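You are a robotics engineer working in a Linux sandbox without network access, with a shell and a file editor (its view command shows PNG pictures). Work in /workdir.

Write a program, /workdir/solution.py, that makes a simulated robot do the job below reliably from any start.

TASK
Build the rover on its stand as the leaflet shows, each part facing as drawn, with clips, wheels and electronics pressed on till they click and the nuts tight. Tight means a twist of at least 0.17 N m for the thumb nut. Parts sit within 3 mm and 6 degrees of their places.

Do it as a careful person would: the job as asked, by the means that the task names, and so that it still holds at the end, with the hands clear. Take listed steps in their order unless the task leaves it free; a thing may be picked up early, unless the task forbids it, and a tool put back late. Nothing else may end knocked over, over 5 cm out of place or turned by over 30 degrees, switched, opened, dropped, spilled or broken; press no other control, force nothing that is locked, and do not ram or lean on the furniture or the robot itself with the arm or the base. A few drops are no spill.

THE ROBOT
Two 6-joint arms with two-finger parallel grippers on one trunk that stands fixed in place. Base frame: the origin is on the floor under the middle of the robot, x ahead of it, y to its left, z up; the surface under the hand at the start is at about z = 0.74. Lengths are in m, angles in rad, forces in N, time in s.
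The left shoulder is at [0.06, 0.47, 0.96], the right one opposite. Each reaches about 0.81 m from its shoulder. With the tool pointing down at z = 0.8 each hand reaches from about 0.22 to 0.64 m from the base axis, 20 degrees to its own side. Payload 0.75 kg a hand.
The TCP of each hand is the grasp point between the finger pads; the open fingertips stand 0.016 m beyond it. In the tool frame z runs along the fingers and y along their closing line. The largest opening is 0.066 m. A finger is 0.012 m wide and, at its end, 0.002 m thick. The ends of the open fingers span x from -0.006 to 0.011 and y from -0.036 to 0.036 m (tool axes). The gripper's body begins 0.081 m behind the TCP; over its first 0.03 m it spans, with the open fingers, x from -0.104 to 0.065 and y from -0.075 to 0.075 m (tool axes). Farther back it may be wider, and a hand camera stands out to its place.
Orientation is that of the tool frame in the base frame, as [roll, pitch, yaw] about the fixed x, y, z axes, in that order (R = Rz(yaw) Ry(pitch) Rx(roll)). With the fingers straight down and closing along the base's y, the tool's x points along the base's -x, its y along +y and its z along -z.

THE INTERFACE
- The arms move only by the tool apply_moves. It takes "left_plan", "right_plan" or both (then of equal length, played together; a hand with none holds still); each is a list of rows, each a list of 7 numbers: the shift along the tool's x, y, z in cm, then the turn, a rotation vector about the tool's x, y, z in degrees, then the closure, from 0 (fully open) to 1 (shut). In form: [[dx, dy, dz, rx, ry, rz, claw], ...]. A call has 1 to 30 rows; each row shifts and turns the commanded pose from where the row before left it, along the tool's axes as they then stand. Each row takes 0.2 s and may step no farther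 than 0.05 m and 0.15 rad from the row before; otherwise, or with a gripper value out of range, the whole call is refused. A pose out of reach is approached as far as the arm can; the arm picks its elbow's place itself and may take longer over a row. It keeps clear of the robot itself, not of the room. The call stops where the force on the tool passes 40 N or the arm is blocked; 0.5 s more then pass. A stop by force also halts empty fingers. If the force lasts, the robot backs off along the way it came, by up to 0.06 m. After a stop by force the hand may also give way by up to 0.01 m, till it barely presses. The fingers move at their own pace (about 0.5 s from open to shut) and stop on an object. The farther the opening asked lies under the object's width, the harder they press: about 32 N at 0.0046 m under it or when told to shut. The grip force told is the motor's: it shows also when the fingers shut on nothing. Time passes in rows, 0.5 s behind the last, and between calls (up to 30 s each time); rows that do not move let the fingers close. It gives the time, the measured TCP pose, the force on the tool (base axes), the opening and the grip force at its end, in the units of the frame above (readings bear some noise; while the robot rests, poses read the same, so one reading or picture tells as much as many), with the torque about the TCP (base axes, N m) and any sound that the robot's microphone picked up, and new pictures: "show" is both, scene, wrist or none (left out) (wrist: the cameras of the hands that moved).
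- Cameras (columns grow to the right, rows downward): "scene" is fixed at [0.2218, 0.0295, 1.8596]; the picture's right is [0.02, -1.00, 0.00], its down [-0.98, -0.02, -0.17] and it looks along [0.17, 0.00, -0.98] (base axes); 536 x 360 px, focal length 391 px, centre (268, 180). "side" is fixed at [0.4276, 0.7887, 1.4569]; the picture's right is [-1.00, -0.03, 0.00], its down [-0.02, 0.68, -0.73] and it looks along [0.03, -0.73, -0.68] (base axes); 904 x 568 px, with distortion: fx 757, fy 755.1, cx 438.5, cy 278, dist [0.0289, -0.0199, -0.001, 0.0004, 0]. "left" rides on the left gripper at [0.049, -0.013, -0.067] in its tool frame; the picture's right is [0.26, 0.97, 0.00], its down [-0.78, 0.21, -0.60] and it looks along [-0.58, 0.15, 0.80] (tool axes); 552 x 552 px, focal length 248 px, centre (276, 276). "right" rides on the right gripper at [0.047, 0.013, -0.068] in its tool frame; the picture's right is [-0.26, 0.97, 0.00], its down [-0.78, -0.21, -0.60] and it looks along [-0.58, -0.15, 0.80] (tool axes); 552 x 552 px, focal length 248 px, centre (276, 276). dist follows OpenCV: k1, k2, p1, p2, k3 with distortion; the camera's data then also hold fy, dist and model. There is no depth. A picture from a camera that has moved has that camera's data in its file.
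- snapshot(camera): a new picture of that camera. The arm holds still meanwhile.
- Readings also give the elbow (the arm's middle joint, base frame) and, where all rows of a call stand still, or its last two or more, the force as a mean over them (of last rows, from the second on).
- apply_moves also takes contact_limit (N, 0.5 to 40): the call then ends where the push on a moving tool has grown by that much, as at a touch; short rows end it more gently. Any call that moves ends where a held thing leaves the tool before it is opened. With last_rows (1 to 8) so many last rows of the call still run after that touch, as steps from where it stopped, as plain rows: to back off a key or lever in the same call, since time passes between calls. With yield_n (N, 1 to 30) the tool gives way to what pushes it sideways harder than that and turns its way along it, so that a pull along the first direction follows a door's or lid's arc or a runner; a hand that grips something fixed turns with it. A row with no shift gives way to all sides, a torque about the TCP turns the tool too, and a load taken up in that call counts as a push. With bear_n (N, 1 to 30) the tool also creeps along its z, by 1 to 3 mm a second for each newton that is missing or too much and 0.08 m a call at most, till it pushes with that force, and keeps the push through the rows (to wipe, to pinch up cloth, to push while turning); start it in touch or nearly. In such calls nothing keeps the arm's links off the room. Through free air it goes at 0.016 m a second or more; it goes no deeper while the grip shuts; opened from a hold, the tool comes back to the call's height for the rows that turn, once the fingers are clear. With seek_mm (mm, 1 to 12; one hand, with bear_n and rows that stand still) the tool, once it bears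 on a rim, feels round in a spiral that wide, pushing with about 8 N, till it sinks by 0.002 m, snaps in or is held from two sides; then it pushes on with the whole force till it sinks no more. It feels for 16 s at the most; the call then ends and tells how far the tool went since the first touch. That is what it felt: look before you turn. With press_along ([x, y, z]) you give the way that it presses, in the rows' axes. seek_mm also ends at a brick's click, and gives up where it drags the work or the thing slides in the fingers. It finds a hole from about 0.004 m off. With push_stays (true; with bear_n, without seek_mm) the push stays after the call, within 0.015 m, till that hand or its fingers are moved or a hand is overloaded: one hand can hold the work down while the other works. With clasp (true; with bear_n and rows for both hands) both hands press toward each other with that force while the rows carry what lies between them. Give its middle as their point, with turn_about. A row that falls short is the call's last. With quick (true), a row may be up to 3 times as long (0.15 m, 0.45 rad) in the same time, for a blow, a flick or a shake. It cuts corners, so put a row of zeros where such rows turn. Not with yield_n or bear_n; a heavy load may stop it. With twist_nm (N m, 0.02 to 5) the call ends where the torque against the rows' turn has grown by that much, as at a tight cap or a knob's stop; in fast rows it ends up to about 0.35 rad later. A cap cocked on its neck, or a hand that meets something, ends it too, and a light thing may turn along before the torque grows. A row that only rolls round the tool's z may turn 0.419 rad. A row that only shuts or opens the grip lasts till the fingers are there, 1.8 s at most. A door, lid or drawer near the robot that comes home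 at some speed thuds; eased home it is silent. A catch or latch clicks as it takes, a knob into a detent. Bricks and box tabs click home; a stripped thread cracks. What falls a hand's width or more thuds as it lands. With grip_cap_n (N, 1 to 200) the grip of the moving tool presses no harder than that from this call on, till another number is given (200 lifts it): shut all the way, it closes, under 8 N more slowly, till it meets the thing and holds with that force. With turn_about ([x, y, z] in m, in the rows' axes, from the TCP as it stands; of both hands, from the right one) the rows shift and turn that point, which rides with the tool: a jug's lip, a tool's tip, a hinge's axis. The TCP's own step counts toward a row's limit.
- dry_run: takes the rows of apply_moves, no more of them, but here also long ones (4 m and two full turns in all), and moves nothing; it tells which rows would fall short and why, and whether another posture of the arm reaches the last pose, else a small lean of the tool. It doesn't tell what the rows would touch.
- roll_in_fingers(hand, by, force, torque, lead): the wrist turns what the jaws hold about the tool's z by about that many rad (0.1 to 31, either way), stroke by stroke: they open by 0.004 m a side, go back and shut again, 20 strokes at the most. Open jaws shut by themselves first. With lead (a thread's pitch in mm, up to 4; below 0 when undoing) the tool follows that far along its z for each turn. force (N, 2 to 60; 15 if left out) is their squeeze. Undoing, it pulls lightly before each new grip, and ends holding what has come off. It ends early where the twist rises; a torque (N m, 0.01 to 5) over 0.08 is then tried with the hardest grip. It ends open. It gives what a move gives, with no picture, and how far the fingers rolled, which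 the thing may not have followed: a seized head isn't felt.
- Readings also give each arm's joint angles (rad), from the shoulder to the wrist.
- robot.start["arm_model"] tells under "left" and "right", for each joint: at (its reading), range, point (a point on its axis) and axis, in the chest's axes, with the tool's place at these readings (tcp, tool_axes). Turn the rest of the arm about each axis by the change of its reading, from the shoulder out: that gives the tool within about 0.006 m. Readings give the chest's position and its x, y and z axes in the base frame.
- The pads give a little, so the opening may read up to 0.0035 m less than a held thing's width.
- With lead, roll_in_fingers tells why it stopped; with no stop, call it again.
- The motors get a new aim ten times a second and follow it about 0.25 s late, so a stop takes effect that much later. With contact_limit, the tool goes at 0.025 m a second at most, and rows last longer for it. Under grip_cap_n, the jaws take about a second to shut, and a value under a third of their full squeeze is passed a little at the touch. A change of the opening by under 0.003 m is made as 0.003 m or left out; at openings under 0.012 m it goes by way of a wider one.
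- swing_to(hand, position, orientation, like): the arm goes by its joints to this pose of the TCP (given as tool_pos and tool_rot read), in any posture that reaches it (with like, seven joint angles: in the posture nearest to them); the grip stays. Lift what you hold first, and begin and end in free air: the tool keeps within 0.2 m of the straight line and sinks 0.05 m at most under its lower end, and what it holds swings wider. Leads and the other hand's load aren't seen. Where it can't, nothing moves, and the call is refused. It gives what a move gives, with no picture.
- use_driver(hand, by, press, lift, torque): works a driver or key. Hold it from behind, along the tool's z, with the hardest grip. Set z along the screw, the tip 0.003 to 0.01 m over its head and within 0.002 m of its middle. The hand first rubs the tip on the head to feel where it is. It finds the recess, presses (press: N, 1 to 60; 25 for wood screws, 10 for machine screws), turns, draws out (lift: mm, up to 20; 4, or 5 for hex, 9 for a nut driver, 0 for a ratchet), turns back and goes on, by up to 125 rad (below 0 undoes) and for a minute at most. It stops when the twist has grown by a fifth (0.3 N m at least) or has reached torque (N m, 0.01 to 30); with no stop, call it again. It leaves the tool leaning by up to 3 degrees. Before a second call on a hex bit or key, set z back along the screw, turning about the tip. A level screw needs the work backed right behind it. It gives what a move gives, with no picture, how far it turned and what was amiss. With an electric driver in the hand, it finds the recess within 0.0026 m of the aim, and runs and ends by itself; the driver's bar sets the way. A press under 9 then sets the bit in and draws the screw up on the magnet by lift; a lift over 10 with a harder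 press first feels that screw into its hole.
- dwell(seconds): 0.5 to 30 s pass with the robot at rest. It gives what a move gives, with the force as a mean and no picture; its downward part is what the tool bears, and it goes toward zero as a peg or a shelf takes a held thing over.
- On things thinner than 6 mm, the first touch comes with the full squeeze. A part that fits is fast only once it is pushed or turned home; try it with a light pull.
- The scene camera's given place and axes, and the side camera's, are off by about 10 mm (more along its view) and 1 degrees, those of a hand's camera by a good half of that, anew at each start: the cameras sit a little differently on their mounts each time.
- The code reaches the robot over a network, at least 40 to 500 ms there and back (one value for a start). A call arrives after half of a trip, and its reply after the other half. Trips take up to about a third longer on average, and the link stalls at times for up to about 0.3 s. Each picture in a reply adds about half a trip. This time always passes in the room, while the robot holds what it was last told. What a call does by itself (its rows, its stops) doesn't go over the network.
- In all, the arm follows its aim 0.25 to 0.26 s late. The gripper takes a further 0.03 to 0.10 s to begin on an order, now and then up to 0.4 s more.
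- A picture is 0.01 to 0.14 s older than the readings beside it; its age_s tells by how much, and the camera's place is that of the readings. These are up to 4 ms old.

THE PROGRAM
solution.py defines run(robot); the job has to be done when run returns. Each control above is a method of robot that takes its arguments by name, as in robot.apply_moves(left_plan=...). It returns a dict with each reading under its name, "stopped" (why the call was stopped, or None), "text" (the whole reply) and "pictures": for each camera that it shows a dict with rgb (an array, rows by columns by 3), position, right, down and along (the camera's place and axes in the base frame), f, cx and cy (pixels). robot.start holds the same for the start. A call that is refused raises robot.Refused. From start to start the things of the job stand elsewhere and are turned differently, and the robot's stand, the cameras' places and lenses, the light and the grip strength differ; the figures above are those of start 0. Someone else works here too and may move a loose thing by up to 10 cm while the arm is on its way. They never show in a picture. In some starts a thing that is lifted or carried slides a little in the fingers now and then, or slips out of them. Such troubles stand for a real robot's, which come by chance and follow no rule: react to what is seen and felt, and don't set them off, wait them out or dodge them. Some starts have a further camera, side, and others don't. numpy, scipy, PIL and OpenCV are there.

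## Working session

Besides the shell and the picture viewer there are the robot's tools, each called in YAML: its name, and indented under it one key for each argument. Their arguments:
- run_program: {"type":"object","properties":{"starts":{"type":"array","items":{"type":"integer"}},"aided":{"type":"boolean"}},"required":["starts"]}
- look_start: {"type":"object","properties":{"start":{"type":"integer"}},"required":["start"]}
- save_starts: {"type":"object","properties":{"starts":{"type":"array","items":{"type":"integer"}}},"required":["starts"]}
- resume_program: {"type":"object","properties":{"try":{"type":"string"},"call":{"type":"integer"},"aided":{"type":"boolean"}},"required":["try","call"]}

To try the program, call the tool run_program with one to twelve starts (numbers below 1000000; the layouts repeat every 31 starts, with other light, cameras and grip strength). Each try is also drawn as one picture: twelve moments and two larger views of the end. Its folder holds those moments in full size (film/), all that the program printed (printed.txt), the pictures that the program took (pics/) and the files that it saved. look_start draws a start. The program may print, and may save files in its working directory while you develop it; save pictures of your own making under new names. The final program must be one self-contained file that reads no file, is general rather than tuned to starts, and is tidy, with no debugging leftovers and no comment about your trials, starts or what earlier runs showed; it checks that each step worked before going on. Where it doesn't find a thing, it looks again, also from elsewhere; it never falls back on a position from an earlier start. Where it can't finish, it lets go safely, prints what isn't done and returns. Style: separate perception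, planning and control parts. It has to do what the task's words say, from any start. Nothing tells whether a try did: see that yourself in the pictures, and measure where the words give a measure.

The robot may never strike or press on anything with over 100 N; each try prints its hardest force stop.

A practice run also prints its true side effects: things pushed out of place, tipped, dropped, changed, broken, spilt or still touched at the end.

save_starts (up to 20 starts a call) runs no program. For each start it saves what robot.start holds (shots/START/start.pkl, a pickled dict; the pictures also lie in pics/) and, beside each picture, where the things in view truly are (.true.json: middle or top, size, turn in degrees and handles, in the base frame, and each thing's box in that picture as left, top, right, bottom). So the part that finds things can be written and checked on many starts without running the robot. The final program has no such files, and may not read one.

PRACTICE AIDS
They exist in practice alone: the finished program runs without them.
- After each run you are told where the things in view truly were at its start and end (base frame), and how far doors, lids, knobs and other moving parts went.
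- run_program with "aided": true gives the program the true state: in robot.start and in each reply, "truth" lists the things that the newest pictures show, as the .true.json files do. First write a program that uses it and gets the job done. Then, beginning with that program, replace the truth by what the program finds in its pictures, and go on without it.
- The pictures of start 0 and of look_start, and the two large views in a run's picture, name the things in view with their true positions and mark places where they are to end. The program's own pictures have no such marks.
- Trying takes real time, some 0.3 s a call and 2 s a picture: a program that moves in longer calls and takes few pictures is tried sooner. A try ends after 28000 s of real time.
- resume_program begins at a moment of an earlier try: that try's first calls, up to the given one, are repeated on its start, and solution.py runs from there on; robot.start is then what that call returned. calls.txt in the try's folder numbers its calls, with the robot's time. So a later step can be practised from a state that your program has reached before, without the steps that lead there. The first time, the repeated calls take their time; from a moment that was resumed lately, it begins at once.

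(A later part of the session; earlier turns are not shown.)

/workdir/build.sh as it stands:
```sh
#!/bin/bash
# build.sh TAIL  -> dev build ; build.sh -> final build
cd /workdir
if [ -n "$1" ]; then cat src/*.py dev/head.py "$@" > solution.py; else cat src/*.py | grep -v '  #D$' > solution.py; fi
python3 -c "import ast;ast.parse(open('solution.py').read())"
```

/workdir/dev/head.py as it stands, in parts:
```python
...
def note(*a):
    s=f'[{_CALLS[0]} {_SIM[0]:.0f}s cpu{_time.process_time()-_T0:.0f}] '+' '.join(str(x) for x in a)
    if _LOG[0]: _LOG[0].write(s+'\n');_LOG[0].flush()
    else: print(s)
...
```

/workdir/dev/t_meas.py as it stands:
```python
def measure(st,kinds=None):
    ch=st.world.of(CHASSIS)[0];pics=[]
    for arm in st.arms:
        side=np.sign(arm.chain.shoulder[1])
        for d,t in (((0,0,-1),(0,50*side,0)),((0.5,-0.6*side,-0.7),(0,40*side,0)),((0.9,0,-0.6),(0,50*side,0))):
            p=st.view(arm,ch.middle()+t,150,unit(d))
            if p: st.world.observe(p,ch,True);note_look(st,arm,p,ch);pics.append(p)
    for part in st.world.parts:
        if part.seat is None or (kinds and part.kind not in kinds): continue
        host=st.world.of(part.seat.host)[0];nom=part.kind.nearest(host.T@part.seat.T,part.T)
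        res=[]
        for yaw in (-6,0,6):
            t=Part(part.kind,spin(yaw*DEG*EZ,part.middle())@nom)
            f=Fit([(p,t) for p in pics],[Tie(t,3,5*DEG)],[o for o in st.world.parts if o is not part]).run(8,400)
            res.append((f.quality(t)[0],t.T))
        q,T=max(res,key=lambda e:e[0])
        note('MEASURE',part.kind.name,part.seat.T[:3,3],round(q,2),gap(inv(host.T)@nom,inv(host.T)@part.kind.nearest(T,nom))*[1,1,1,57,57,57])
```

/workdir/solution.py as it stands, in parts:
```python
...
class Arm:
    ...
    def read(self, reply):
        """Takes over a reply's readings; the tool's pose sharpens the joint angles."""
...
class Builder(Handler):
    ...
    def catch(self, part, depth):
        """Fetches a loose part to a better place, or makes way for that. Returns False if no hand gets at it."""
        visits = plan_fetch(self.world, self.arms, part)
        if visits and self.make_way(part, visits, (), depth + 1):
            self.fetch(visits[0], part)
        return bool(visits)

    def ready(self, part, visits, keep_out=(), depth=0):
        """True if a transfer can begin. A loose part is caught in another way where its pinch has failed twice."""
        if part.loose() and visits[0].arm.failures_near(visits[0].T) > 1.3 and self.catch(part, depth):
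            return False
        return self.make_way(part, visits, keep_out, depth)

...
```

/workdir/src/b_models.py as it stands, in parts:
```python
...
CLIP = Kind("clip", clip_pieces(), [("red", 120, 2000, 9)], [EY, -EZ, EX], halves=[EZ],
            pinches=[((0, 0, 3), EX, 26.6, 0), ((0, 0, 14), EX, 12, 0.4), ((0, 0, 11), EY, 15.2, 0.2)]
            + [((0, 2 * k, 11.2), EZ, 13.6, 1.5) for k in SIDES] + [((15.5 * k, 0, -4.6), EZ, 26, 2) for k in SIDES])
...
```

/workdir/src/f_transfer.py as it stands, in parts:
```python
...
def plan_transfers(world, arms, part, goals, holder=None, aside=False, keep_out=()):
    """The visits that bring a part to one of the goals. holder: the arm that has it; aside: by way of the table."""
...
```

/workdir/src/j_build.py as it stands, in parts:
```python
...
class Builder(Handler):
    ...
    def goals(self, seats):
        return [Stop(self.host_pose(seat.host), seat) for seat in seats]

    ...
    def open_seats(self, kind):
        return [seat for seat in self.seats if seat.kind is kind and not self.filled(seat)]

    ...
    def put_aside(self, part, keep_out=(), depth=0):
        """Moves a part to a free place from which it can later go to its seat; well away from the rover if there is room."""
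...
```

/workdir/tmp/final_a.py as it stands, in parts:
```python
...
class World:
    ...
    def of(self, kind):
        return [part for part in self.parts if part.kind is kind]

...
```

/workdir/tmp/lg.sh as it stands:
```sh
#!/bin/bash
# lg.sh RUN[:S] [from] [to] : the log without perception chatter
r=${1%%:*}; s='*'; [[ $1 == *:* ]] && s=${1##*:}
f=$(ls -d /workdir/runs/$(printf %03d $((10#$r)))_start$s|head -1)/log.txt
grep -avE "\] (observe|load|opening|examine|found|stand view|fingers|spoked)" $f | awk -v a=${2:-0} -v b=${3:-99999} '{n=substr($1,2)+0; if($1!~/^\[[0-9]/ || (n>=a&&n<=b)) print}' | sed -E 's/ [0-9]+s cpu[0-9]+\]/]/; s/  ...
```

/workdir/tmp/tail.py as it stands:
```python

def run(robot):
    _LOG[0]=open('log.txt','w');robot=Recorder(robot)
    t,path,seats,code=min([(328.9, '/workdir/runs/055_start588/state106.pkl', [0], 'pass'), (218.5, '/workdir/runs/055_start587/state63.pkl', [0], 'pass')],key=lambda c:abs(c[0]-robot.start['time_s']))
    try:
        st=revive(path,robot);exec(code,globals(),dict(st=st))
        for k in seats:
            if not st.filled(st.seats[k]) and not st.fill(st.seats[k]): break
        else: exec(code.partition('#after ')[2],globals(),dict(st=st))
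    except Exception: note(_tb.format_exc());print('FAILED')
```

```bash
cd /workdir; tmp/lg.sh 056 | cut -c1-200 | head -40
```

```text
[106] plan clip 15.4 | l w26 [618. 64. 748.] tilt 35 | l w26 [415. 370. 748.] tilt 35 | l w27 [415. 370. 748.] tilt 35 | l w27 [495. 63. 802.] tilt 55 
[107] descent 40
[109] pinpoint clip 0.89 1.1
[113] reached [ 1.22 -0.17 0.27]
[114] settle 0.77 [-0.12 0.31 -0.54 0.16 -0.32 -0.08] pinch at [ 2.17 -0.68 10.91]
[122] pinpoint clip 0.85 1.0
[122] checkpoint 0
[122] plan spacer 6.3 | l w12 [549. 198. 761.] tilt 10 | l w12 [295. 100. 761.] tilt 10 | l w12 [295. 100. 761.] tilt 10 | l w12 [401. 140. 805.] tilt 10 
[123] descent 40
[125] pinpoint spacer 0.77 0.4
[129] reached [0.15 0.2 0.98]
[130] settle 0.71 [ 0.31 0.54 0.05 -0.26 -0.56 0.14] pinch at [ 3.29 -0.03 10.61]
[138] pinpoint spacer 0.75 0.9
[138] checkpoint 0
[138] plan chassis 4.4 | l w58 [635. 202. 754.] tilt 17 | l w58 [473. 102. 784.] tilt 10 
[141] descent 40
[142] pinpoint chassis 0.74 0.3
[146] reached [-1.71 0.09 -3.17]
[147] corrected [ 0.29 -0.48 1.26]
[148] settle 0.65 [ 0.14 0.01 0.03 -0.14 -0.06 0.06] pinch at [ 3.86 0.01 11.01]
[154] before [ -0.79 -0.11 -14.91] [ 0.1 -0.09 0.02]
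[155] probe [ 0. -0. 0.] 0.0 [ 0.2 -0.18 -6.8 ] [6.93 6.68] [-6.53 5.06 1.17]
[156] advance [-0.83 0.38 -0.2 ] [0.12 0.27] [ 9.99 -7.05 7.95]
[156] seated [-0.83 0.38 -0.2 ]
[159] misfit chassis 1 0.72 [ 0.96 -0.37 0.31 -0.07 -0.2 0.01]
[159] checkpoint 1
```

```bash
cd /workdir; export OMP_NUM_THREADS=1 OPENBLAS_NUM_THREADS=1; cat > tmp/inj.py <<'E'
p=max(st.world.of(CLIP),key=lambda p:p.T[0,3])
v=plan_transfers(st.world,st.arms,p,st.goals(st.open_seats(CLIP)),aside=True)[1]
v[0].arm.failures+=[v[0].T,v[0].T]
st.put_aside(p)
q=min(st.world.of(CLIP),key=lambda p:-p.T[1,3]);note('clips',[c.T[:3,3] for c in st.world.of(CLIP)])
E
./res.py "55_start588:106:0:exec(open('/workdir/tmp/inj.py').read(),{**globals(),'st':st})"; for f in runs/055*/log.txt; do echo $(basename $(dirname $f)) snaps $(grep -a HEARD $f | grep -o snap | wc -l) pops $(grep -a HEARD $f | grep -o pop | wc -l) thuds $(grep -a HEARD $f | grep -o thud | wc -l); done; grep -a -B6 -A6 "arm was stopped" runs/055_start591/log.txt | cut -c1-220
```

```text
055_start588 106 328.9
055_start577 snaps 7 pops 0 thuds 0
055_start578 snaps 7 pops 0 thuds 0
055_start580 snaps 7 pops 0 thuds 0
055_start582 snaps 7 pops 0 thuds 0
055_start586 snaps 7 pops 0 thuds 0
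055_start587 snaps 7 pops 0 thuds 0
055_start588 snaps 1 pops 0 thuds 0
055_start589 snaps 7 pops 0 thuds 0
055_start590 snaps 7 pops 0 thuds 0
055_start591 snaps 8 pops 1 thuds 0
055_start598 snaps 7 pops 0 thuds 0
055_start601 snaps 8 pops 1 thuds 0
[123 403s cpu61] observe stand:0.63(-0.2,-0.8,-0.1) chass:0.62(-1.0,-1.1,0.3) deck :0.82(-1.5,-0.3,0.7) socke:0.61(0.7,-0.4,-0.4) *board:0.74(0.2,0.0,-0.3) motor:0.73(-0.5,-0.8,0.7) wheel:0.69(0.7,-1.0,-1.2) clip:0.81(0.
[124 406s cpu61] observe stand:0.61(0.0,-0.8,0.1) deck :0.81(-2.1,-0.7,0.9) *board:0.76(0.2,-0.0,-0.3) motor:0.68(-0.4,-0.9,0.7) wheel:0.44(-0.2,1.7,-0.3) clip:0.81(1.1,0.9,-0.8) low [('leafl', 0.02)] local [-0.41  0.34 
[127 410s cpu61] reached [-0.41 -0.48  0.98]
[128 412s cpu61] opening 0 51.9 32.8
[128 412s cpu61] settle 0.74 [-1.15 -0.43 -0.65 -0.05 -0.03 -0.08] pinch at [ 4.3  -0.02 10.57]
[129 415s cpu61] STOPPED right stopped in row 9 (right hand): the held thing left the tool; the commanded pose is now the measured one
[129 415s cpu61] TROUBLE the arm was stopped
[131 417s cpu61] opening 0 0.0 25.4
[132 419s cpu62] opening 10.0 10.1 0.1
[134 423s cpu62] opening 35 35.1 0.1
[137 428s cpu62] opening 66.0 65.9 0.0
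[140 441s cpu66] examine board [ 358.25 -295.7     0.  ] 4 [0.59 0.48 0.21 0.52 0.21 0.18]
[140 441s cpu66] found board 0.59 [ 365.03 -293.73  745.87]
```

resume_program:
  try: "055_start588"
  call: 106

```text
start 588: the program ran to its end; ended at 393 s after 22 calls; force stops 0; side effects: none; picture: runs/057_start588/film.png
truly, at the start (base frame, m): rover chassis middle [0.499, 0.317, 0.784], turned -82.0 degrees; upper deck middle [0.577, -0.069, 0.768], turned -168.0 degrees; rover battery middle [0.434, 0.591, 0.75], turned 32.0 degrees; rover motor middle [0.387, 0.188, 0.751], turned 2.0 degrees; rover motor middle [0.288, 0.037, 0.751], turned 163.0 degrees; tall spacer middle [0.299, 0.343, 0.761], turned 76.0 degrees; tall spacer middle [0.351, 0.397, 0.761], turned 95.0 degrees; tall spacer middle [0.666, 0.385, 0.761], turned 6.0 degrees; tall spacer middle [0.551, 0.196, 0.761], turned -153.0 degrees; rover wheel middle [0.301, 0.474, 0.776], turned -176.0 degrees; motor clip middle [0.619, 0.062, 0.748], turned -175.0 degrees; rover wheel middle [0.326, -0.227, 0.776], turned -31.0 degrees; motor clip middle [0.362, 0.071, 0.748], turned -4.0 degrees; thumb nut middle [0.656, -0.274, 0.746], turned 100.0 degrees; thumb nut middle [0.355, -0.296, 0.746], turned 41.0 degrees; thumb nut middle [0.469, -0.11, 0.746], turned -82.0 degrees
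truly, at the end (base frame, m): rover chassis middle [0.636, 0.202, 0.774], turned 20.0 degrees; upper deck middle [0.336, 0.263, 0.756], turned 120.0 degrees; rover battery middle [0.434, 0.591, 0.75], turned 32.0 degrees; rover motor middle [0.465, 0.528, 0.751], turned 30.0 degrees; rover motor middle [0.288, 0.037, 0.751], turned 163.0 degrees; tall spacer middle [0.299, 0.343, 0.761], turned 76.0 degrees; tall spacer middle [0.351, 0.397, 0.761], turned 95.0 degrees; tall spacer middle [0.666, 0.385, 0.761], turned 6.0 degrees; tall spacer middle [0.551, 0.196, 0.761], turned -153.0 degrees; rover wheel middle [0.301, 0.474, 0.776], turned -176.0 degrees; motor clip middle [0.389, 0.449, 0.748], turned -121.0 degrees; rover wheel middle [0.326, -0.227, 0.776], turned -31.0 degrees; motor clip middle [0.317, 0.148, 0.748], turned 100.0 degrees; thumb nut middle [0.656, -0.274, 0.746], turned 100.0 degrees; thumb nut middle [0.355, -0.296, 0.746], turned 41.0 degrees; thumb nut middle [0.469, -0.11, 0.746], turned -82.0 degrees
```

```bash
cd /workdir; tmp/lg.sh 057 | cut -c1-200 | head -40
```

```text
[106] plan clip 15.5 | l w26 [618. 64. 748.] tilt 35 | l w26 [405. -35. 748.] tilt 35 | l w27 [405. -35. 748.] tilt 30 | l w27 [495. 63. 802.] tilt 60 
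[106] plan clip 19.4 | l w26 [618. 64. 748.] tilt 35 | l w26 [415. 370. 748.] tilt 35 | l w27 [415. 370. 748.] tilt 35 | l w27 [495. 63. 802.] tilt 55 
[107] descent 40
[109] pinpoint clip 0.89 1.4
[113] reached [-1.21 1.88 -3.37]
[114] corrected [-0.36 -0.44 0.93]
[115] settle 0.69 [-0.14 -1.8 -0.35 3.4 0.42 4.09] pinch at [ 2.21 -0.7 11.04]
[128] clips [array([315.86, 149.65, 747.61]), array([387.24, 450.61, 747.62])]
```

```bash
cd /workdir; export OMP_NUM_THREADS=1 OPENBLAS_NUM_THREADS=1; rm -rf tmp/src058; cp -r src tmp/src058; ./build.sh; cp solution.py tmp/final_b.py; wc -l solution.py; awk 'length>132{print FILENAME": "FNR": "length}' solution.py; grep -nE "note\(|note_look|checkpoint|#D|open\(|pickle|truth|print\(" solution.py; python3 - <<'E'
import ast,re,collections
src=open('solution.py').read();t=ast.parse(src)
words=collections.Counter(re.findall(r'[A-Za-z_]\w*',src))
for n in ast.walk(t):
    names=[]
    if isinstance(n,(ast.FunctionDef,ast.ClassDef)): names=[n.name]
    if isinstance(n,ast.Name) and isinstance(n.ctx,ast.Store): names=[n.id]
    if isinstance(n,ast.alias): names=[(n.asname or n.name).split('.')[0]]
    for x in names:
        if words[x]<2 and x not in('run','_') : print('unused',x)
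exec(compile(src,'s','exec'),{})
E
head -32 solution.py; grep -n "#" solution.py | grep -v "====" | head -30
```

```text
3167 solution.py
3127:                print(f"Trouble: {trouble}")
3160:            print(f"Giving up: {wreck}")
3163:        print("Not done: " + ", ".join(undone) if undone else "The rover is built.")
"""Builds the rover kit on its stand.

Lengths are in mm and angles in rad; poses are 4 x 4 matrices in the robot's base frame.
Parts: geometry, models of the kit, perception, planning, control, and the job itself.
"""
import collections
import contextlib
import copy
import functools
import itertools

import cv2
import numpy as np
from scipy.spatial import ConvexHull
from scipy.spatial.transform import Rotation

# ======================================================================================
# Geometry
# ======================================================================================

DEG = np.pi / 180
EX, EY, EZ = np.eye(3)
TABLE_Z = 740.0


def norm(v):
    return float(np.linalg.norm(v))


def unit(v):
    v = np.asarray(v, float)
    return v / np.maximum(np.linalg.norm(v, axis=-1, keepdims=True), 1e-12)
18:# Geometry
217:# Models of the kit. The rover's frame: x across, y to the rear, z up from the chassis plate.
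499:# Model of the robot
616:# Perception: pictures, and models fitted to them
622:# hue and its spread in degrees, and the saturations between which the colour becomes certain
1001:# Perception: the map of the table, and the arms' calibration against it
1344:# Perception: finding things
1600:# Planning: room around the hand, routes and viewpoints
1753:# Planning: grasps, and chains of transfers that bring a part to its seat
2053:# Control: one arm
2302:# The job
```

run_program:
  starts: [645,646,647,648,649,650,651,652,653,654,655,656]

```text
start 645: the program ran to its end; ended at 2432 s after 996 calls; force stops 0; side effects: none; picture: runs/058_start645/film.png
truly, at the start (base frame, m): rover chassis middle [0.435, 0.302, 0.784], turned -112.0 degrees; upper deck middle [0.411, -0.104, 0.768], turned -94.0 degrees; rover battery middle [0.283, 0.291, 0.75], turned -134.0 degrees; rover motor middle [0.241, 0.209, 0.751], turned 22.0 degrees; rover motor middle [0.329, 0.056, 0.751], turned -179.0 degrees; tall spacer middle [0.345, 0.473, 0.761], turned 130.0 degrees; tall spacer middle [0.576, 0.16, 0.761], turned -2.0 degrees; tall spacer middle [0.575, 0.35, 0.761], turned -86.0 degrees; tall spacer middle [0.309, 0.396, 0.761], turned -34.0 degrees; rover wheel middle [0.281, 0.461, 0.776], turned 144.0 degrees; motor clip middle [0.347, 0.176, 0.748], turned -101.0 degrees; rover wheel middle [0.311, -0.276, 0.776], turned 1.0 degrees; motor clip middle [0.252, -0.213, 0.748], turned -63.0 degrees; thumb nut middle [0.471, -0.249, 0.746], turned -6.0 degrees; thumb nut middle [0.537, -0.01, 0.746], turned -118.0 degrees; thumb nut middle [0.58, -0.3, 0.746], turned -102.0 degrees
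truly, at the end (base frame, m): rover chassis middle [0.425, 0.1, 0.804], turned -90.0 degrees; upper deck middle [0.425, 0.1, 0.842], turned -90.0 degrees; rover battery middle [0.388, 0.1, 0.794], turned 90.0 degrees; rover motor middle [0.451, 0.148, 0.795], turned 90.0 degrees; rover motor middle [0.452, 0.053, 0.795], turned 90.0 degrees; tall spacer middle [0.498, 0.143, 0.805], turned -113.0 degrees; tall spacer middle [0.498, 0.057, 0.805], turned -106.0 degrees; tall spacer middle [0.353, 0.063, 0.805], turned 28.0 degrees; tall spacer middle [0.354, 0.138, 0.805], turned -56.0 degrees; rover wheel middle [0.475, 0.168, 0.795], turned 176.0 degrees; motor clip middle [0.448, 0.139, 0.802], turned 90.0 degrees; rover wheel middle [0.475, 0.032, 0.795], turned 2.0 degrees; motor clip middle [0.448, 0.061, 0.802], turned 90.0 degrees; thumb nut middle [0.499, 0.143, 0.836], turned -111.0 degrees; thumb nut middle [0.354, 0.138, 0.836], turned -141.0 degrees; thumb nut middle [0.353, 0.062, 0.836], turned -55.0 degrees
The rover is built.

start 646: the program ran to its end; ended at 2998 s after 1320 calls; force stops 0; side effects: none; picture: runs/058_start646/film.png
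truly, at the start (base frame, m): rover chassis middle [0.479, 0.097, 0.784], turned -77.0 degrees; upper deck middle [0.562, -0.48, 0.756], turned -25.0 degrees; rover battery middle [0.387, -0.122, 0.75], turned 132.0 degrees; rover motor middle [0.288, -0.021, 0.751], turned 42.0 degrees; rover motor middle [0.312, -0.202, 0.751], turned 163.0 degrees; tall spacer middle [0.556, 0.233, 0.761], turned 37.0 degrees; tall spacer middle [0.571, 0.339, 0.761], turned -150.0 degrees; tall spacer middle [0.488, 0.32, 0.761], turned 149.0 degrees; tall spacer middle [0.493, -0.065, 0.765], turned 144.0 degrees; rover wheel middle [0.375, 0.236, 0.776], turned 155.0 degrees; motor clip middle [0.3, 0.084, 0.748], turned 165.0 degrees; rover wheel middle [0.299, -0.405, 0.776], turned -23.0 degrees; motor clip middle [0.4, -0.025, 0.748], turned 180.0 degrees; thumb nut middle [0.395, -0.238, 0.746], turned 151.0 degrees; thumb nut middle [0.412, -0.539, 0.746], turned 134.0 degrees; thumb nut middle [0.587, -0.328, 0.746], turned -87.0 degrees
truly, at the end (base frame, m): rover chassis middle [0.474, -0.1, 0.804], turned -91.0 degrees; upper deck middle [0.474, -0.1, 0.842], turned -90.0 degrees; rover battery middle [0.437, -0.099, 0.794], turned 89.0 degrees; rover motor middle [0.501, -0.053, 0.795], turned 89.0 degrees; rover motor middle [0.499, -0.148, 0.795], turned 88.0 degrees; tall spacer middle [0.402, -0.137, 0.805], turned -99.0 degrees; tall spacer middle [0.548, -0.058, 0.805], turned -109.0 degrees; tall spacer middle [0.403, -0.061, 0.805], turned -49.0 degrees; tall spacer middle [0.547, -0.144, 0.805], turned 141.0 degrees; rover wheel middle [0.524, -0.033, 0.795], turned 178.0 degrees; motor clip middle [0.496, -0.139, 0.802], turned 88.0 degrees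; rover wheel middle [0.522, -0.169, 0.794], turned 11.0 degrees; motor clip middle [0.497, -0.061, 0.802], turned 88.0 degrees; thumb nut middle [0.548, -0.058, 0.836], turned 4.0 degrees; thumb nut middle [0.547, -0.144, 0.836], turned -12.0 degrees; thumb nut middle [0.403, -0.061, 0.836], turned -27.0 degrees
Trouble: the battery does not go home in its seat
The rover is built.

start 647: the program ran to its end; ended at 2611 s after 1122 calls; force stops 0; side effects: none; picture: runs/058_start647/film.png
truly, at the start (base frame, m): rover chassis middle [0.467, 0.322, 0.784], turned -84.0 degrees; upper deck middle [0.571, -0.305, 0.756], turned -92.0 degrees; rover battery middle [0.329, 0.36, 0.75], turned 84.0 degrees; rover motor middle [0.263, 0.186, 0.751], turned 20.0 degrees; rover motor middle [0.315, -0.102, 0.751], turned 137.0 degrees; tall spacer middle [0.35, 0.268, 0.761], turned -7.0 degrees; tall spacer middle [0.28, 0.41, 0.761], turned -86.0 degrees; tall spacer middle [0.558, 0.547, 0.761], turned 125.0 degrees; tall spacer middle [0.53, 0.162, 0.761], turned 48.0 degrees; rover wheel middle [0.329, 0.489, 0.776], turned 167.0 degrees; motor clip middle [0.254, 0.367, 0.748], turned -92.0 degrees; rover wheel middle [0.309, -0.245, 0.776], turned -17.0 degrees; motor clip middle [0.446, 0.222, 0.748], turned 170.0 degrees; thumb nut middle [0.516, -0.021, 0.746], turned 93.0 degrees; thumb nut middle [0.538, -0.086, 0.746], turned 156.0 degrees; thumb nut middle [0.556, 0.022, 0.746], turned 99.0 degrees
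truly, at the end (base frame, m): rover chassis middle [0.424, 0.1, 0.804], turned -90.0 degrees; upper deck middle [0.424, 0.101, 0.842], turned -90.0 degrees; rover battery middle [0.387, 0.101, 0.794], turned 89.0 degrees; rover motor middle [0.45, 0.148, 0.795], turned 90.0 degrees; rover motor middle [0.449, 0.053, 0.795], turned 90.0 degrees; tall spacer middle [0.352, 0.063, 0.805], turned -34.0 degrees; tall spacer middle [0.353, 0.139, 0.805], turned -117.0 degrees; tall spacer middle [0.498, 0.143, 0.805], turned -130.0 degrees; tall spacer middle [0.498, 0.057, 0.805], turned 101.0 degrees; rover wheel middle [0.474, 0.168, 0.795], turned 135.0 degrees; motor clip middle [0.447, 0.062, 0.802], turned 90.0 degrees; rover wheel middle [0.473, 0.032, 0.795], turned 2.0 degrees; motor clip middle [0.447, 0.139, 0.802], turned -90.0 degrees; thumb nut middle [0.353, 0.139, 0.836], turned 71.0 degrees; thumb nut middle [0.352, 0.063, 0.836], turned 150.0 degrees; thumb nut middle [0.498, 0.143, 0.836], turned -14.0 degrees
Trouble: the motor is not where it was
The rover is built.

start 648: the program ran to its end; ended at 2992 s after 847 calls; force stops 0; side effects: none; picture: runs/058_start648/film.png
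truly, at the start (base frame, m): rover chassis middle [0.511, 0.2, 0.784], turned -87.0 degrees; upper deck middle [0.706, -0.313, 0.765], turned -67.0 degrees; rover battery middle [0.361, 0.171, 0.75], turned 152.0 degrees; rover motor middle [0.326, 0.104, 0.751], turned 21.0 degrees; rover motor middle [0.336, -0.108, 0.751], turned 145.0 degrees; tall spacer middle [0.598, 0.055, 0.761], turned 28.0 degrees; tall spacer middle [0.368, 0.228, 0.761], turned -118.0 degrees; tall spacer middle [0.603, 0.121, 0.761], turned 105.0 degrees; tall spacer middle [0.488, 0.07, 0.761], turned 64.0 degrees; rover wheel middle [0.347, 0.385, 0.776], turned 169.0 degrees; motor clip middle [0.311, 0.295, 0.748], turned -170.0 degrees; rover wheel middle [0.362, -0.381, 0.776], turned -32.0 degrees; motor clip middle [0.356, 0.021, 0.748], turned 165.0 degrees; thumb nut middle [0.404, 0.082, 0.746], turned 107.0 degrees; thumb nut middle [0.271, -0.344, 0.746], turned 139.0 degrees; thumb nut middle [0.564, -0.294, 0.746], turned -3.0 degrees
truly, at the end (base frame, m): rover chassis middle [0.474, -0.001, 0.804], turned -89.0 degrees; upper deck middle [0.706, -0.313, 0.765], turned -67.0 degrees; rover battery middle [0.437, -0.001, 0.794], turned -90.0 degrees; rover motor middle [0.499, 0.047, 0.795], turned 91.0 degrees; rover motor middle [0.5, -0.048, 0.795], turned 151.0 degrees; tall spacer middle [0.383, 0.297, 0.761], turned 168.0 degrees; tall spacer middle [0.368, 0.228, 0.761], turned -118.0 degrees; tall spacer middle [0.603, 0.121, 0.761], turned 105.0 degrees; tall spacer middle [0.302, 0.05, 0.761], turned -162.0 degrees; rover wheel middle [0.522, 0.068, 0.795], turned 175.0 degrees; motor clip middle [0.496, 0.038, 0.802], turned 91.0 degrees; rover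 wheel middle [0.445, -0.289, 0.76], turned 19.0 degrees; motor clip middle [0.497, -0.039, 0.802], turned 89.0 degrees; thumb nut middle [0.404, 0.082, 0.746], turned 107.0 degrees; thumb nut middle [0.271, -0.344, 0.746], turned 139.0 degrees; thumb nut middle [0.564, -0.294, 0.746], turned -3.0 degrees
Trouble: the wheel has shifted in the fingers
Trouble: the arm was stopped on its way
Trouble: the wheel is not where it was
Trouble: the wheel is not where it was
Trouble: the wheel is not where it was
Trouble: the wheel is not where it was
Trouble: the wheel is not where it was
Trouble: no wheel is to be found
Trouble: no wheel is to be found
Not done: wheel, spacer, spacer, spacer, spacer, upper deck, thumb nut, thumb nut, thumb nut, thumb nut, board, beacon, sensor

start 649: the program ran to its end; ended at 2775 s after 1260 calls; force stops 0; side effects: none; picture: runs/058_start649/film.png
truly, at the start (base frame, m): rover chassis middle [0.489, 0.162, 0.784], turned -67.0 degrees; upper deck middle [0.569, -0.401, 0.756], turned -125.0 degrees; rover battery middle [0.339, 0.199, 0.75], turned 5.0 degrees; rover motor middle [0.377, 0.016, 0.751], turned 41.0 degrees; rover motor middle [0.325, -0.096, 0.751], turned 149.0 degrees; tall spacer middle [0.307, 0.435, 0.761], turned 124.0 degrees; tall spacer middle [0.389, 0.399, 0.761], turned -7.0 degrees; tall spacer middle [0.458, 0.429, 0.761], turned -144.0 degrees; tall spacer middle [0.589, 0.3, 0.761], turned 136.0 degrees; rover wheel middle [0.319, 0.278, 0.776], turned -157.0 degrees; motor clip middle [0.318, 0.135, 0.748], turned 161.0 degrees; rover wheel middle [0.329, -0.341, 0.776], turned -26.0 degrees; motor clip middle [0.593, -0.024, 0.748], turned 91.0 degrees; thumb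 nut middle [0.567, -0.106, 0.746], turned -164.0 degrees; thumb nut middle [0.345, -0.168, 0.746], turned 4.0 degrees; thumb nut middle [0.431, -0.497, 0.746], turned 132.0 degrees
truly, at the end (base frame, m): rover chassis middle [0.475, 0.0, 0.804], turned -90.0 degrees; upper deck middle [0.475, 0.0, 0.842], turned -90.0 degrees; rover battery middle [0.437, 0.0, 0.794], turned 90.0 degrees; rover motor middle [0.501, 0.047, 0.795], turned 90.0 degrees; rover motor middle [0.501, -0.048, 0.795], turned 90.0 degrees; tall spacer middle [0.548, 0.043, 0.805], turned -109.0 degrees; tall spacer middle [0.403, -0.038, 0.805], turned 105.0 degrees; tall spacer middle [0.403, 0.038, 0.805], turned 6.0 degrees; tall spacer middle [0.548, -0.043, 0.805], turned -4.0 degrees; rover wheel middle [0.524, 0.068, 0.795], turned 173.0 degrees; motor clip middle [0.497, 0.038, 0.802], turned 90.0 degrees; rover wheel middle [0.524, -0.068, 0.795], turned 4.0 degrees; motor clip middle [0.497, -0.039, 0.802], turned 90.0 degrees; thumb nut middle [0.548, 0.043, 0.836], turned 53.0 degrees; thumb nut middle [0.403, 0.038, 0.836], turned -177.0 degrees; thumb nut middle [0.548, -0.043, 0.836], turned -17.0 degrees
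Trouble: the motor is not where it was
The rover is built.

start 650: the program ran to its end; ended at 3090 s after 1370 calls; force stops 0; side effects: none; picture: runs/058_start650/film.png
truly, at the start (base frame, m): rover chassis middle [0.499, 0.317, 0.784], turned -82.0 degrees; upper deck middle [0.577, -0.069, 0.768], turned -168.0 degrees; rover battery middle [0.434, 0.591, 0.75], turned 32.0 degrees; rover motor middle [0.387, 0.188, 0.751], turned 2.0 degrees; rover motor middle [0.288, 0.037, 0.751], turned 163.0 degrees; tall spacer middle [0.299, 0.343, 0.761], turned 76.0 degrees; tall spacer middle [0.351, 0.397, 0.761], turned 95.0 degrees; tall spacer middle [0.666, 0.385, 0.761], turned 6.0 degrees; tall spacer middle [0.551, 0.196, 0.761], turned -153.0 degrees; rover wheel middle [0.301, 0.474, 0.776], turned -176.0 degrees; motor clip middle [0.619, 0.062, 0.748], turned -175.0 degrees; rover wheel middle [0.326, -0.227, 0.776], turned -31.0 degrees; motor clip middle [0.362, 0.071, 0.748], turned -4.0 degrees; thumb nut middle [0.656, -0.274, 0.746], turned 100.0 degrees; thumb nut middle [0.354, -0.296, 0.746], turned 41.0 degrees; thumb nut middle [0.469, -0.11, 0.746], turned -82.0 degrees
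truly, at the end (base frame, m): rover chassis middle [0.475, 0.1, 0.804], turned -91.0 degrees; upper deck middle [0.475, 0.101, 0.842], turned -91.0 degrees; rover battery middle [0.438, 0.101, 0.794], turned 89.0 degrees; rover motor middle [0.501, 0.148, 0.795], turned 90.0 degrees; rover motor middle [0.501, 0.052, 0.795], turned 89.0 degrees; tall spacer middle [0.403, 0.064, 0.805], turned 125.0 degrees; tall spacer middle [0.549, 0.142, 0.805], turned -137.0 degrees; tall spacer middle [0.404, 0.14, 0.805], turned 173.0 degrees; tall spacer middle [0.548, 0.056, 0.805], turned 115.0 degrees; rover wheel middle [0.525, 0.168, 0.794], turned 174.0 degrees; motor clip middle [0.498, 0.139, 0.802], turned -91.0 degrees; rover wheel middle [0.524, 0.032, 0.795], turned 1.0 degrees; motor clip middle [0.497, 0.061, 0.802], turned 91.0 degrees; thumb nut middle [0.404, 0.14, 0.836], turned 161.0 degrees; thumb nut middle [0.403, 0.064, 0.836], turned -123.0 degrees; thumb nut middle [0.549, 0.142, 0.836], turned 167.0 degrees
Trouble: the arm was stopped on its way
The rover is built.

start 651: the program ran to its end; ended at 3375 s after 1537 calls; force stops 0; side effects: none; picture: runs/058_start651/film.png
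truly, at the start (base frame, m): rover chassis middle [0.584, 0.314, 0.784], turned -96.0 degrees; upper deck middle [0.668, -0.33, 0.765], turned 2.0 degrees; rover battery middle [0.585, 0.181, 0.75], turned -88.0 degrees; rover motor middle [0.372, 0.109, 0.751], turned 47.0 degrees; rover motor middle [0.399, 0.015, 0.751], turned -163.0 degrees; tall spacer middle [0.636, 0.149, 0.761], turned 151.0 degrees; tall spacer middle [0.539, 0.22, 0.761], turned -65.0 degrees; tall spacer middle [0.405, 0.345, 0.761], turned -101.0 degrees; tall spacer middle [0.38, 0.204, 0.761], turned -132.0 degrees; rover wheel middle [0.33, 0.387, 0.776], turned -177.0 degrees; motor clip middle [0.32, 0.008, 0.748], turned 66.0 degrees; rover wheel middle [0.398, -0.272, 0.776], turned -12.0 degrees; motor clip middle [0.49, 0.208, 0.748], turned 84.0 degrees; thumb nut middle [0.653, 0.106, 0.746], turned 108.0 degrees; thumb nut middle [0.563, -0.291, 0.746], turned 57.0 degrees; thumb nut middle [0.485, -0.33, 0.746], turned -10.0 degrees
truly, at the end (base frame, m): rover chassis middle [0.525, 0.1, 0.804], turned -91.0 degrees; upper deck middle [0.525, 0.101, 0.842], turned -91.0 degrees; rover battery middle [0.487, 0.102, 0.794], turned 89.0 degrees; rover motor middle [0.552, 0.148, 0.795], turned 90.0 degrees; rover motor middle [0.55, 0.052, 0.795], turned 89.0 degrees; tall spacer middle [0.454, 0.14, 0.805], turned -25.0 degrees; tall spacer middle [0.453, 0.063, 0.805], turned 82.0 degrees; tall spacer middle [0.599, 0.142, 0.805], turned 54.0 degrees; tall spacer middle [0.598, 0.056, 0.805], turned -64.0 degrees; rover wheel middle [0.576, 0.167, 0.795], turned 172.0 degrees; motor clip middle [0.548, 0.139, 0.802], turned 89.0 degrees; rover wheel middle [0.573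, 0.032, 0.794], turned 2.0 degrees; motor clip middle [0.547, 0.061, 0.802], turned 90.0 degrees; thumb nut middle [0.598, 0.056, 0.836], turned 68.0 degrees; thumb nut middle [0.599, 0.142, 0.836], turned 102.0 degrees; thumb nut middle [0.454, 0.14, 0.836], turned 39.0 degrees
Trouble: the arm was stopped on its way
The rover is built.

start 652: the program ran to its end; ended at 3206 s after 1443 calls; force stops 0; side effects: none; picture: runs/058_start652/film.png
truly, at the start (base frame, m): rover chassis middle [0.559, 0.073, 0.784], turned -98.0 degrees; upper deck middle [0.684, -0.526, 0.756], turned 142.0 degrees; rover battery middle [0.605, 0.354, 0.75], turned 94.0 degrees; rover motor middle [0.404, 0.017, 0.751], turned 8.0 degrees; rover motor middle [0.433, -0.149, 0.751], turned 179.0 degrees; tall spacer middle [0.63, -0.116, 0.761], turned -67.0 degrees; tall spacer middle [0.364, 0.31, 0.761], turned 31.0 degrees; tall spacer middle [0.373, 0.094, 0.761], turned -39.0 degrees; tall spacer middle [0.312, 0.235, 0.761], turned 103.0 degrees; rover wheel middle [0.423, 0.248, 0.776], turned 148.0 degrees; motor clip middle [0.457, -0.217, 0.748], turned 123.0 degrees; rover wheel middle [0.363, -0.46, 0.776], turned -7.0 degrees; motor clip middle [0.388, 0.184, 0.748], turned -173.0 degrees; thumb nut middle [0.439, -0.509, 0.746], turned -92.0 degrees; thumb nut middle [0.41, -0.269, 0.746], turned 166.0 degrees; thumb nut middle [0.537, -0.557, 0.746], turned -92.0 degrees
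truly, at the end (base frame, m): rover chassis middle [0.525, -0.1, 0.804], turned -90.0 degrees; upper deck middle [0.525, -0.1, 0.842], turned -90.0 degrees; rover battery middle [0.488, -0.099, 0.794], turned -90.0 degrees; rover motor middle [0.551, -0.052, 0.795], turned 90.0 degrees; rover motor middle [0.55, -0.148, 0.795], turned 89.0 degrees; tall spacer middle [0.598, -0.143, 0.805], turned -15.0 degrees; tall spacer middle [0.454, -0.061, 0.805], turned -143.0 degrees; tall spacer middle [0.598, -0.057, 0.805], turned 17.0 degrees; tall spacer middle [0.453, -0.138, 0.805], turned -80.0 degrees; rover wheel middle [0.574, -0.168, 0.795], turned -53.0 degrees; motor clip middle [0.548, -0.061, 0.802], turned 89.0 degrees; rover wheel middle [0.575, -0.032, 0.794], turned -3.0 degrees; motor clip middle [0.547, -0.139, 0.802], turned 89.0 degrees; thumb nut middle [0.453, -0.137, 0.836], turned -101.0 degrees; thumb nut middle [0.599, -0.057, 0.836], turned 7.0 degrees; thumb nut middle [0.598, -0.143, 0.836], turned 121.0 degrees
The rover is built.

start 653: the program ran to its end; ended at 3500 s after 1567 calls; force stops 0; side effects: none; picture: runs/058_start653/film.png
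truly, at the start (base frame, m): rover chassis middle [0.554, 0.132, 0.784], turned -95.0 degrees; upper deck middle [0.569, -0.22, 0.767], turned -70.0 degrees; rover battery middle [0.39, 0.126, 0.75], turned 81.0 degrees; rover motor middle [0.389, 0.022, 0.751], turned 50.0 degrees; rover motor middle [0.395, -0.213, 0.751], turned 156.0 degrees; tall spacer middle [0.315, 0.201, 0.761], turned 96.0 degrees; tall spacer middle [0.544, 0.219, 0.761], turned 2.0 degrees; tall spacer middle [0.42, -0.045, 0.761], turned 111.0 degrees; tall spacer middle [0.348, 0.249, 0.761], turned 154.0 degrees; rover wheel middle [0.413, 0.257, 0.776], turned 166.0 degrees; motor clip middle [0.514, 0.029, 0.748], turned 176.0 degrees; rover wheel middle [0.408, -0.377, 0.776], turned -28.0 degrees; motor clip middle [0.415, -0.131, 0.748], turned 67.0 degrees; thumb nut middle [0.405, -0.45, 0.746], turned 128.0 degrees; thumb nut middle [0.558, -0.125, 0.746], turned -133.0 degrees; thumb nut middle [0.709, -0.429, 0.746], turned -125.0 degrees
truly, at the end (base frame, m): rover chassis middle [0.524, -0.049, 0.804], turned -91.0 degrees; upper deck middle [0.525, -0.049, 0.842], turned -91.0 degrees; rover motor middle [0.549, -0.098, 0.795], turned 88.0 degrees; tall spacer middle [0.599, -0.008, 0.805], turned -100.0 degrees; tall spacer middle [0.452, -0.086, 0.805], turned 33.0 degrees; tall spacer middle [0.597, -0.094, 0.805], turned -157.0 degrees; rover wheel middle [0.574, 0.018, 0.794], turned 177.0 degrees; motor clip middle [0.546, -0.089, 0.802], turned 89.0 degrees; rover wheel middle [0.572, -0.119, 0.794], turned 2.0 degrees; motor clip middle [0.547, -0.011, 0.802], turned 89.0 degrees; thumb nut middle [0.453, -0.01, 0.836], turned -25.0 degrees; thumb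 nut middle [0.452, -0.086, 0.836], turned -162.0 degrees; thumb nut middle [0.598, -0.008, 0.836], turned -141.0 degrees; thumb nut middle [0.597, -0.094, 0.836], turned -16.0 degrees; control board middle [0.569, -0.05, 0.841], turned -91.0 degrees; signal beacon middle [0.487, -0.048, 0.849], turned 163.0 degrees
Trouble: the clip is not where it was
Trouble: the wheel or its motor's clip has popped out
Trouble: the spacer sits askew
Trouble: the open fingers meet something
The rover is built.

start 654: the program ran to its end; ended at 3378 s after 1267 calls; force stops 0; side effects: none; picture: runs/058_start654/film.png
truly, at the start (base frame, m): rover chassis middle [0.501, 0.183, 0.784], turned -90.0 degrees; upper deck middle [0.576, -0.415, 0.756], turned -50.0 degrees; rover battery middle [0.313, 0.175, 0.75], turned -177.0 degrees; rover motor middle [0.299, 0.099, 0.751], turned 39.0 degrees; rover motor middle [0.368, -0.021, 0.751], turned 157.0 degrees; tall spacer middle [0.593, 0.032, 0.761], turned -79.0 degrees; tall spacer middle [0.386, 0.244, 0.761], turned -136.0 degrees; tall spacer middle [0.344, 0.278, 0.761], turned 77.0 degrees; tall spacer middle [0.526, 0.067, 0.746], turned 0.0 degrees; rover wheel middle [0.335, 0.358, 0.776], turned -169.0 degrees; motor clip middle [0.377, 0.091, 0.748], turned 171.0 degrees; rover wheel middle [0.348, -0.35, 0.776], turned 12.0 degrees; motor clip middle [0.318, -0.082, 0.748], turned -61.0 degrees; thumb nut middle [0.412, -0.12, 0.746], turned -155.0 degrees; thumb nut middle [0.279, -0.344, 0.746], turned -33.0 degrees; thumb nut middle [0.337, -0.156, 0.746], turned -174.0 degrees
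truly, at the end (base frame, m): rover chassis middle [0.474, 0.0, 0.804], turned -91.0 degrees; upper deck middle [0.474, 0.001, 0.842], turned -91.0 degrees; rover motor middle [0.499, -0.048, 0.795], turned 89.0 degrees; tall spacer middle [0.548, 0.042, 0.805], turned -71.0 degrees; tall spacer middle [0.547, -0.044, 0.805], turned -3.0 degrees; tall spacer middle [0.402, -0.036, 0.805], turned -155.0 degrees; tall spacer middle [0.403, 0.04, 0.805], turned 89.0 degrees; rover wheel middle [0.525, 0.067, 0.795], turned 176.0 degrees; rover wheel middle [0.522, -0.068, 0.795], turned 2.0 degrees; motor clip middle [0.496, -0.039, 0.802], turned 89.0 degrees; thumb nut middle [0.548, 0.042, 0.836], turned 108.0 degrees; thumb nut middle [0.402, -0.037, 0.836], turned 179.0 degrees; thumb nut middle [0.403, 0.039, 0.836], turned 21.0 degrees; thumb nut middle [0.547, -0.044, 0.836], turned -15.0 degrees; control board middle [0.518, 0.0, 0.841], turned -91.0 degrees; signal beacon middle [0.436, 0.001, 0.849], turned 161.0 degrees
Trouble: the open fingers meet something
Trouble: the thumb nut is not where it was
The rover is built.

start 655: the program ran to its end; ended at 3186 s after 1181 calls; force stops 0; side effects: none; picture: runs/058_start655/film.png
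truly, at the start (base frame, m): rover chassis middle [0.45, 0.162, 0.784], turned -90.0 degrees; upper deck middle [0.455, -0.257, 0.768], turned -97.0 degrees; rover battery middle [0.321, -0.035, 0.75], turned -51.0 degrees; rover motor middle [0.274, 0.098, 0.751], turned 10.0 degrees; rover motor middle [0.3, -0.144, 0.751], turned 171.0 degrees; tall spacer middle [0.318, 0.207, 0.761], turned -65.0 degrees; tall spacer middle [0.303, 0.255, 0.761], turned 36.0 degrees; tall spacer middle [0.347, 0.058, 0.761], turned -65.0 degrees; tall spacer middle [0.497, 0.374, 0.761], turned 78.0 degrees; rover wheel middle [0.242, 0.176, 0.776], turned 143.0 degrees; motor clip middle [0.435, 0.069, 0.748], turned -67.0 degrees; rover wheel middle [0.267, -0.402, 0.776], turned -1.0 degrees; motor clip middle [0.249, -0.221, 0.748], turned 2.0 degrees; thumb nut middle [0.401, -0.151, 0.746], turned 175.0 degrees; thumb nut middle [0.667, -0.387, 0.746], turned -120.0 degrees; thumb nut middle [0.486, -0.468, 0.746], turned 171.0 degrees
truly, at the end (base frame, m): rover chassis middle [0.425, -0.05, 0.804], turned -91.0 degrees; upper deck middle [0.424, -0.05, 0.842], turned -91.0 degrees; rover battery middle [0.387, -0.048, 0.794], turned -91.0 degrees; rover motor middle [0.452, -0.002, 0.795], turned 89.0 degrees; rover motor middle [0.45, -0.098, 0.795], turned 88.0 degrees; tall spacer middle [0.353, -0.086, 0.805], turned 117.0 degrees; tall spacer middle [0.354, -0.01, 0.805], turned -141.0 degrees; tall spacer middle [0.497, -0.093, 0.805], turned -83.0 degrees; tall spacer middle [0.499, -0.008, 0.805], turned -140.0 degrees; rover wheel middle [0.476, 0.017, 0.794], turned 170.0 degrees; motor clip middle [0.447, -0.089, 0.802], turned 89.0 degrees; rover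 wheel middle [0.473, -0.119, 0.795], turned 3.0 degrees; thumb nut middle [0.499, -0.008, 0.836], turned 124.0 degrees; thumb nut middle [0.354, -0.011, 0.836], turned -105.0 degrees; thumb nut middle [0.497, -0.094, 0.836], turned 22.0 degrees; thumb nut middle [0.353, -0.086, 0.836], turned 80.0 degrees
The rover is built.

start 656: the program ran to its end; ended at 2926 s after 1187 calls; force stops 0; side effects: none; picture: runs/058_start656/film.png
truly, at the start (base frame, m): rover chassis middle [0.541, 0.204, 0.784], turned -95.0 degrees; upper deck middle [0.493, -0.208, 0.768], turned -102.0 degrees; rover battery middle [0.279, 0.263, 0.75], turned 84.0 degrees; rover motor middle [0.336, 0.062, 0.751], turned 5.0 degrees; rover motor middle [0.324, -0.135, 0.751], turned 169.0 degrees; tall spacer middle [0.596, 0.377, 0.761], turned 94.0 degrees; tall spacer middle [0.389, 0.168, 0.761], turned -39.0 degrees; tall spacer middle [0.51, 0.118, 0.761], turned -52.0 degrees; tall spacer middle [0.659, 0.302, 0.761], turned 45.0 degrees; rover wheel middle [0.381, 0.298, 0.776], turned -169.0 degrees; motor clip middle [0.282, -0.054, 0.748], turned -2.0 degrees; rover wheel middle [0.339, -0.311, 0.776], turned 16.0 degrees; motor clip middle [0.378, -0.008, 0.748], turned -86.0 degrees; thumb nut middle [0.587, -0.1, 0.746], turned 27.0 degrees; thumb nut middle [0.537, -0.109, 0.746], turned 104.0 degrees; thumb nut middle [0.328, -0.401, 0.746], turned 176.0 degrees
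truly, at the end (base frame, m): rover chassis middle [0.474, 0.0, 0.804], turned -91.0 degrees; upper deck middle [0.474, 0.001, 0.842], turned -91.0 degrees; rover battery middle [0.437, 0.001, 0.794], turned -91.0 degrees; rover motor middle [0.5, 0.047, 0.795], turned 89.0 degrees; rover motor middle [0.499, -0.048, 0.795], turned 89.0 degrees; tall spacer middle [0.548, 0.043, 0.805], turned 16.0 degrees; tall spacer middle [0.547, -0.044, 0.805], turned -22.0 degrees; tall spacer middle [0.403, 0.04, 0.805], turned 45.0 degrees; rover wheel middle [0.524, 0.067, 0.795], turned 175.0 degrees; rover wheel middle [0.522, -0.068, 0.795], turned 8.0 degrees; motor clip middle [0.497, 0.039, 0.802], turned 90.0 degrees; thumb nut middle [0.548, 0.042, 0.836], turned -40.0 degrees; thumb nut middle [0.403, 0.039, 0.836], turned 81.0 degrees; thumb nut middle [0.547, -0.044, 0.836], turned -1.0 degrees; thumb nut middle [0.402, -0.037, 0.836], turned -93.0 degrees; control board middle [0.518, 0.0, 0.841], turned -91.0 degrees
Trouble: the clip is not where it was
The rover is built.
```

```bash
cd /workdir; cmp solution.py tmp/final_b.py && echo same; grep -n "^BATTERY" -A3 src/b_models.py; grep -n "def battery_pieces" -A8 src/b_models.py; ls runs/058_start648 runs/058_start648/film; ls runs/058_start648/pics | wc -l; for s in 645 646 647 648 649 650 651 652 653 654 655 656; do tail -n +1 runs/058_start$s/printed.txt | wc -l; done | tr '\n' ' '
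```

```text
same
208:BATTERY = Kind("battery", battery_pieces(), [("green", 300, 5500, 15)], halves=[EZ], tumbles=[EZ, EY, EX],
209-               pinches=[((0, 0, 11), EY, 38, 0), ((0, 0, 10.3), EZ, 20.6, 2)]
210-               + [((x, 0, 15), EY, 38, 0.03 * abs(x)) for x in (-20, -10, 10, 20)])
211-MOTOR = Kind("motor", motor_pieces(), [("yellow", 400, 4000, 14)], [-EZ, EZ, -EX],
55:def battery_pieces():
56-    return [(slab(35, 19, 4.3, (0, 20.4)), "green"), (box((-25, 25), (-13, 13), (20.4, 20.6)), "white")]
57-
58-
59-def motor_pieces():
60-    return [(box((-9.6, 9.6), (-12.8, 34.5), (-11, 11)), "yellow"), (rod(10.1, (-31.2, -12.8), axis="y"), "metal"),
61-            (rod(10.1, (-35, -31.2), axis="y"), "black"),
62-            (lathe([(2.56, 9.6), (2.56, 26), (1.6, 27.1)], (23.6, 0), "x", 12), "white")]
63-
runs/058_start648:
calls.txt
film
film.png
pics
printed.txt
solution.py

runs/058_start648/film:
00_0s.png
01_62s.png
02_127s.png
03_242s.png
04_403s.png
05_617s.png
06_954s.png
07_1220s.png
08_1507s.png
09_1902s.png
10_2524s.png
11_2992s.png
1260
1 2 2 10 2 2 2 1 5 3 1 2 
```

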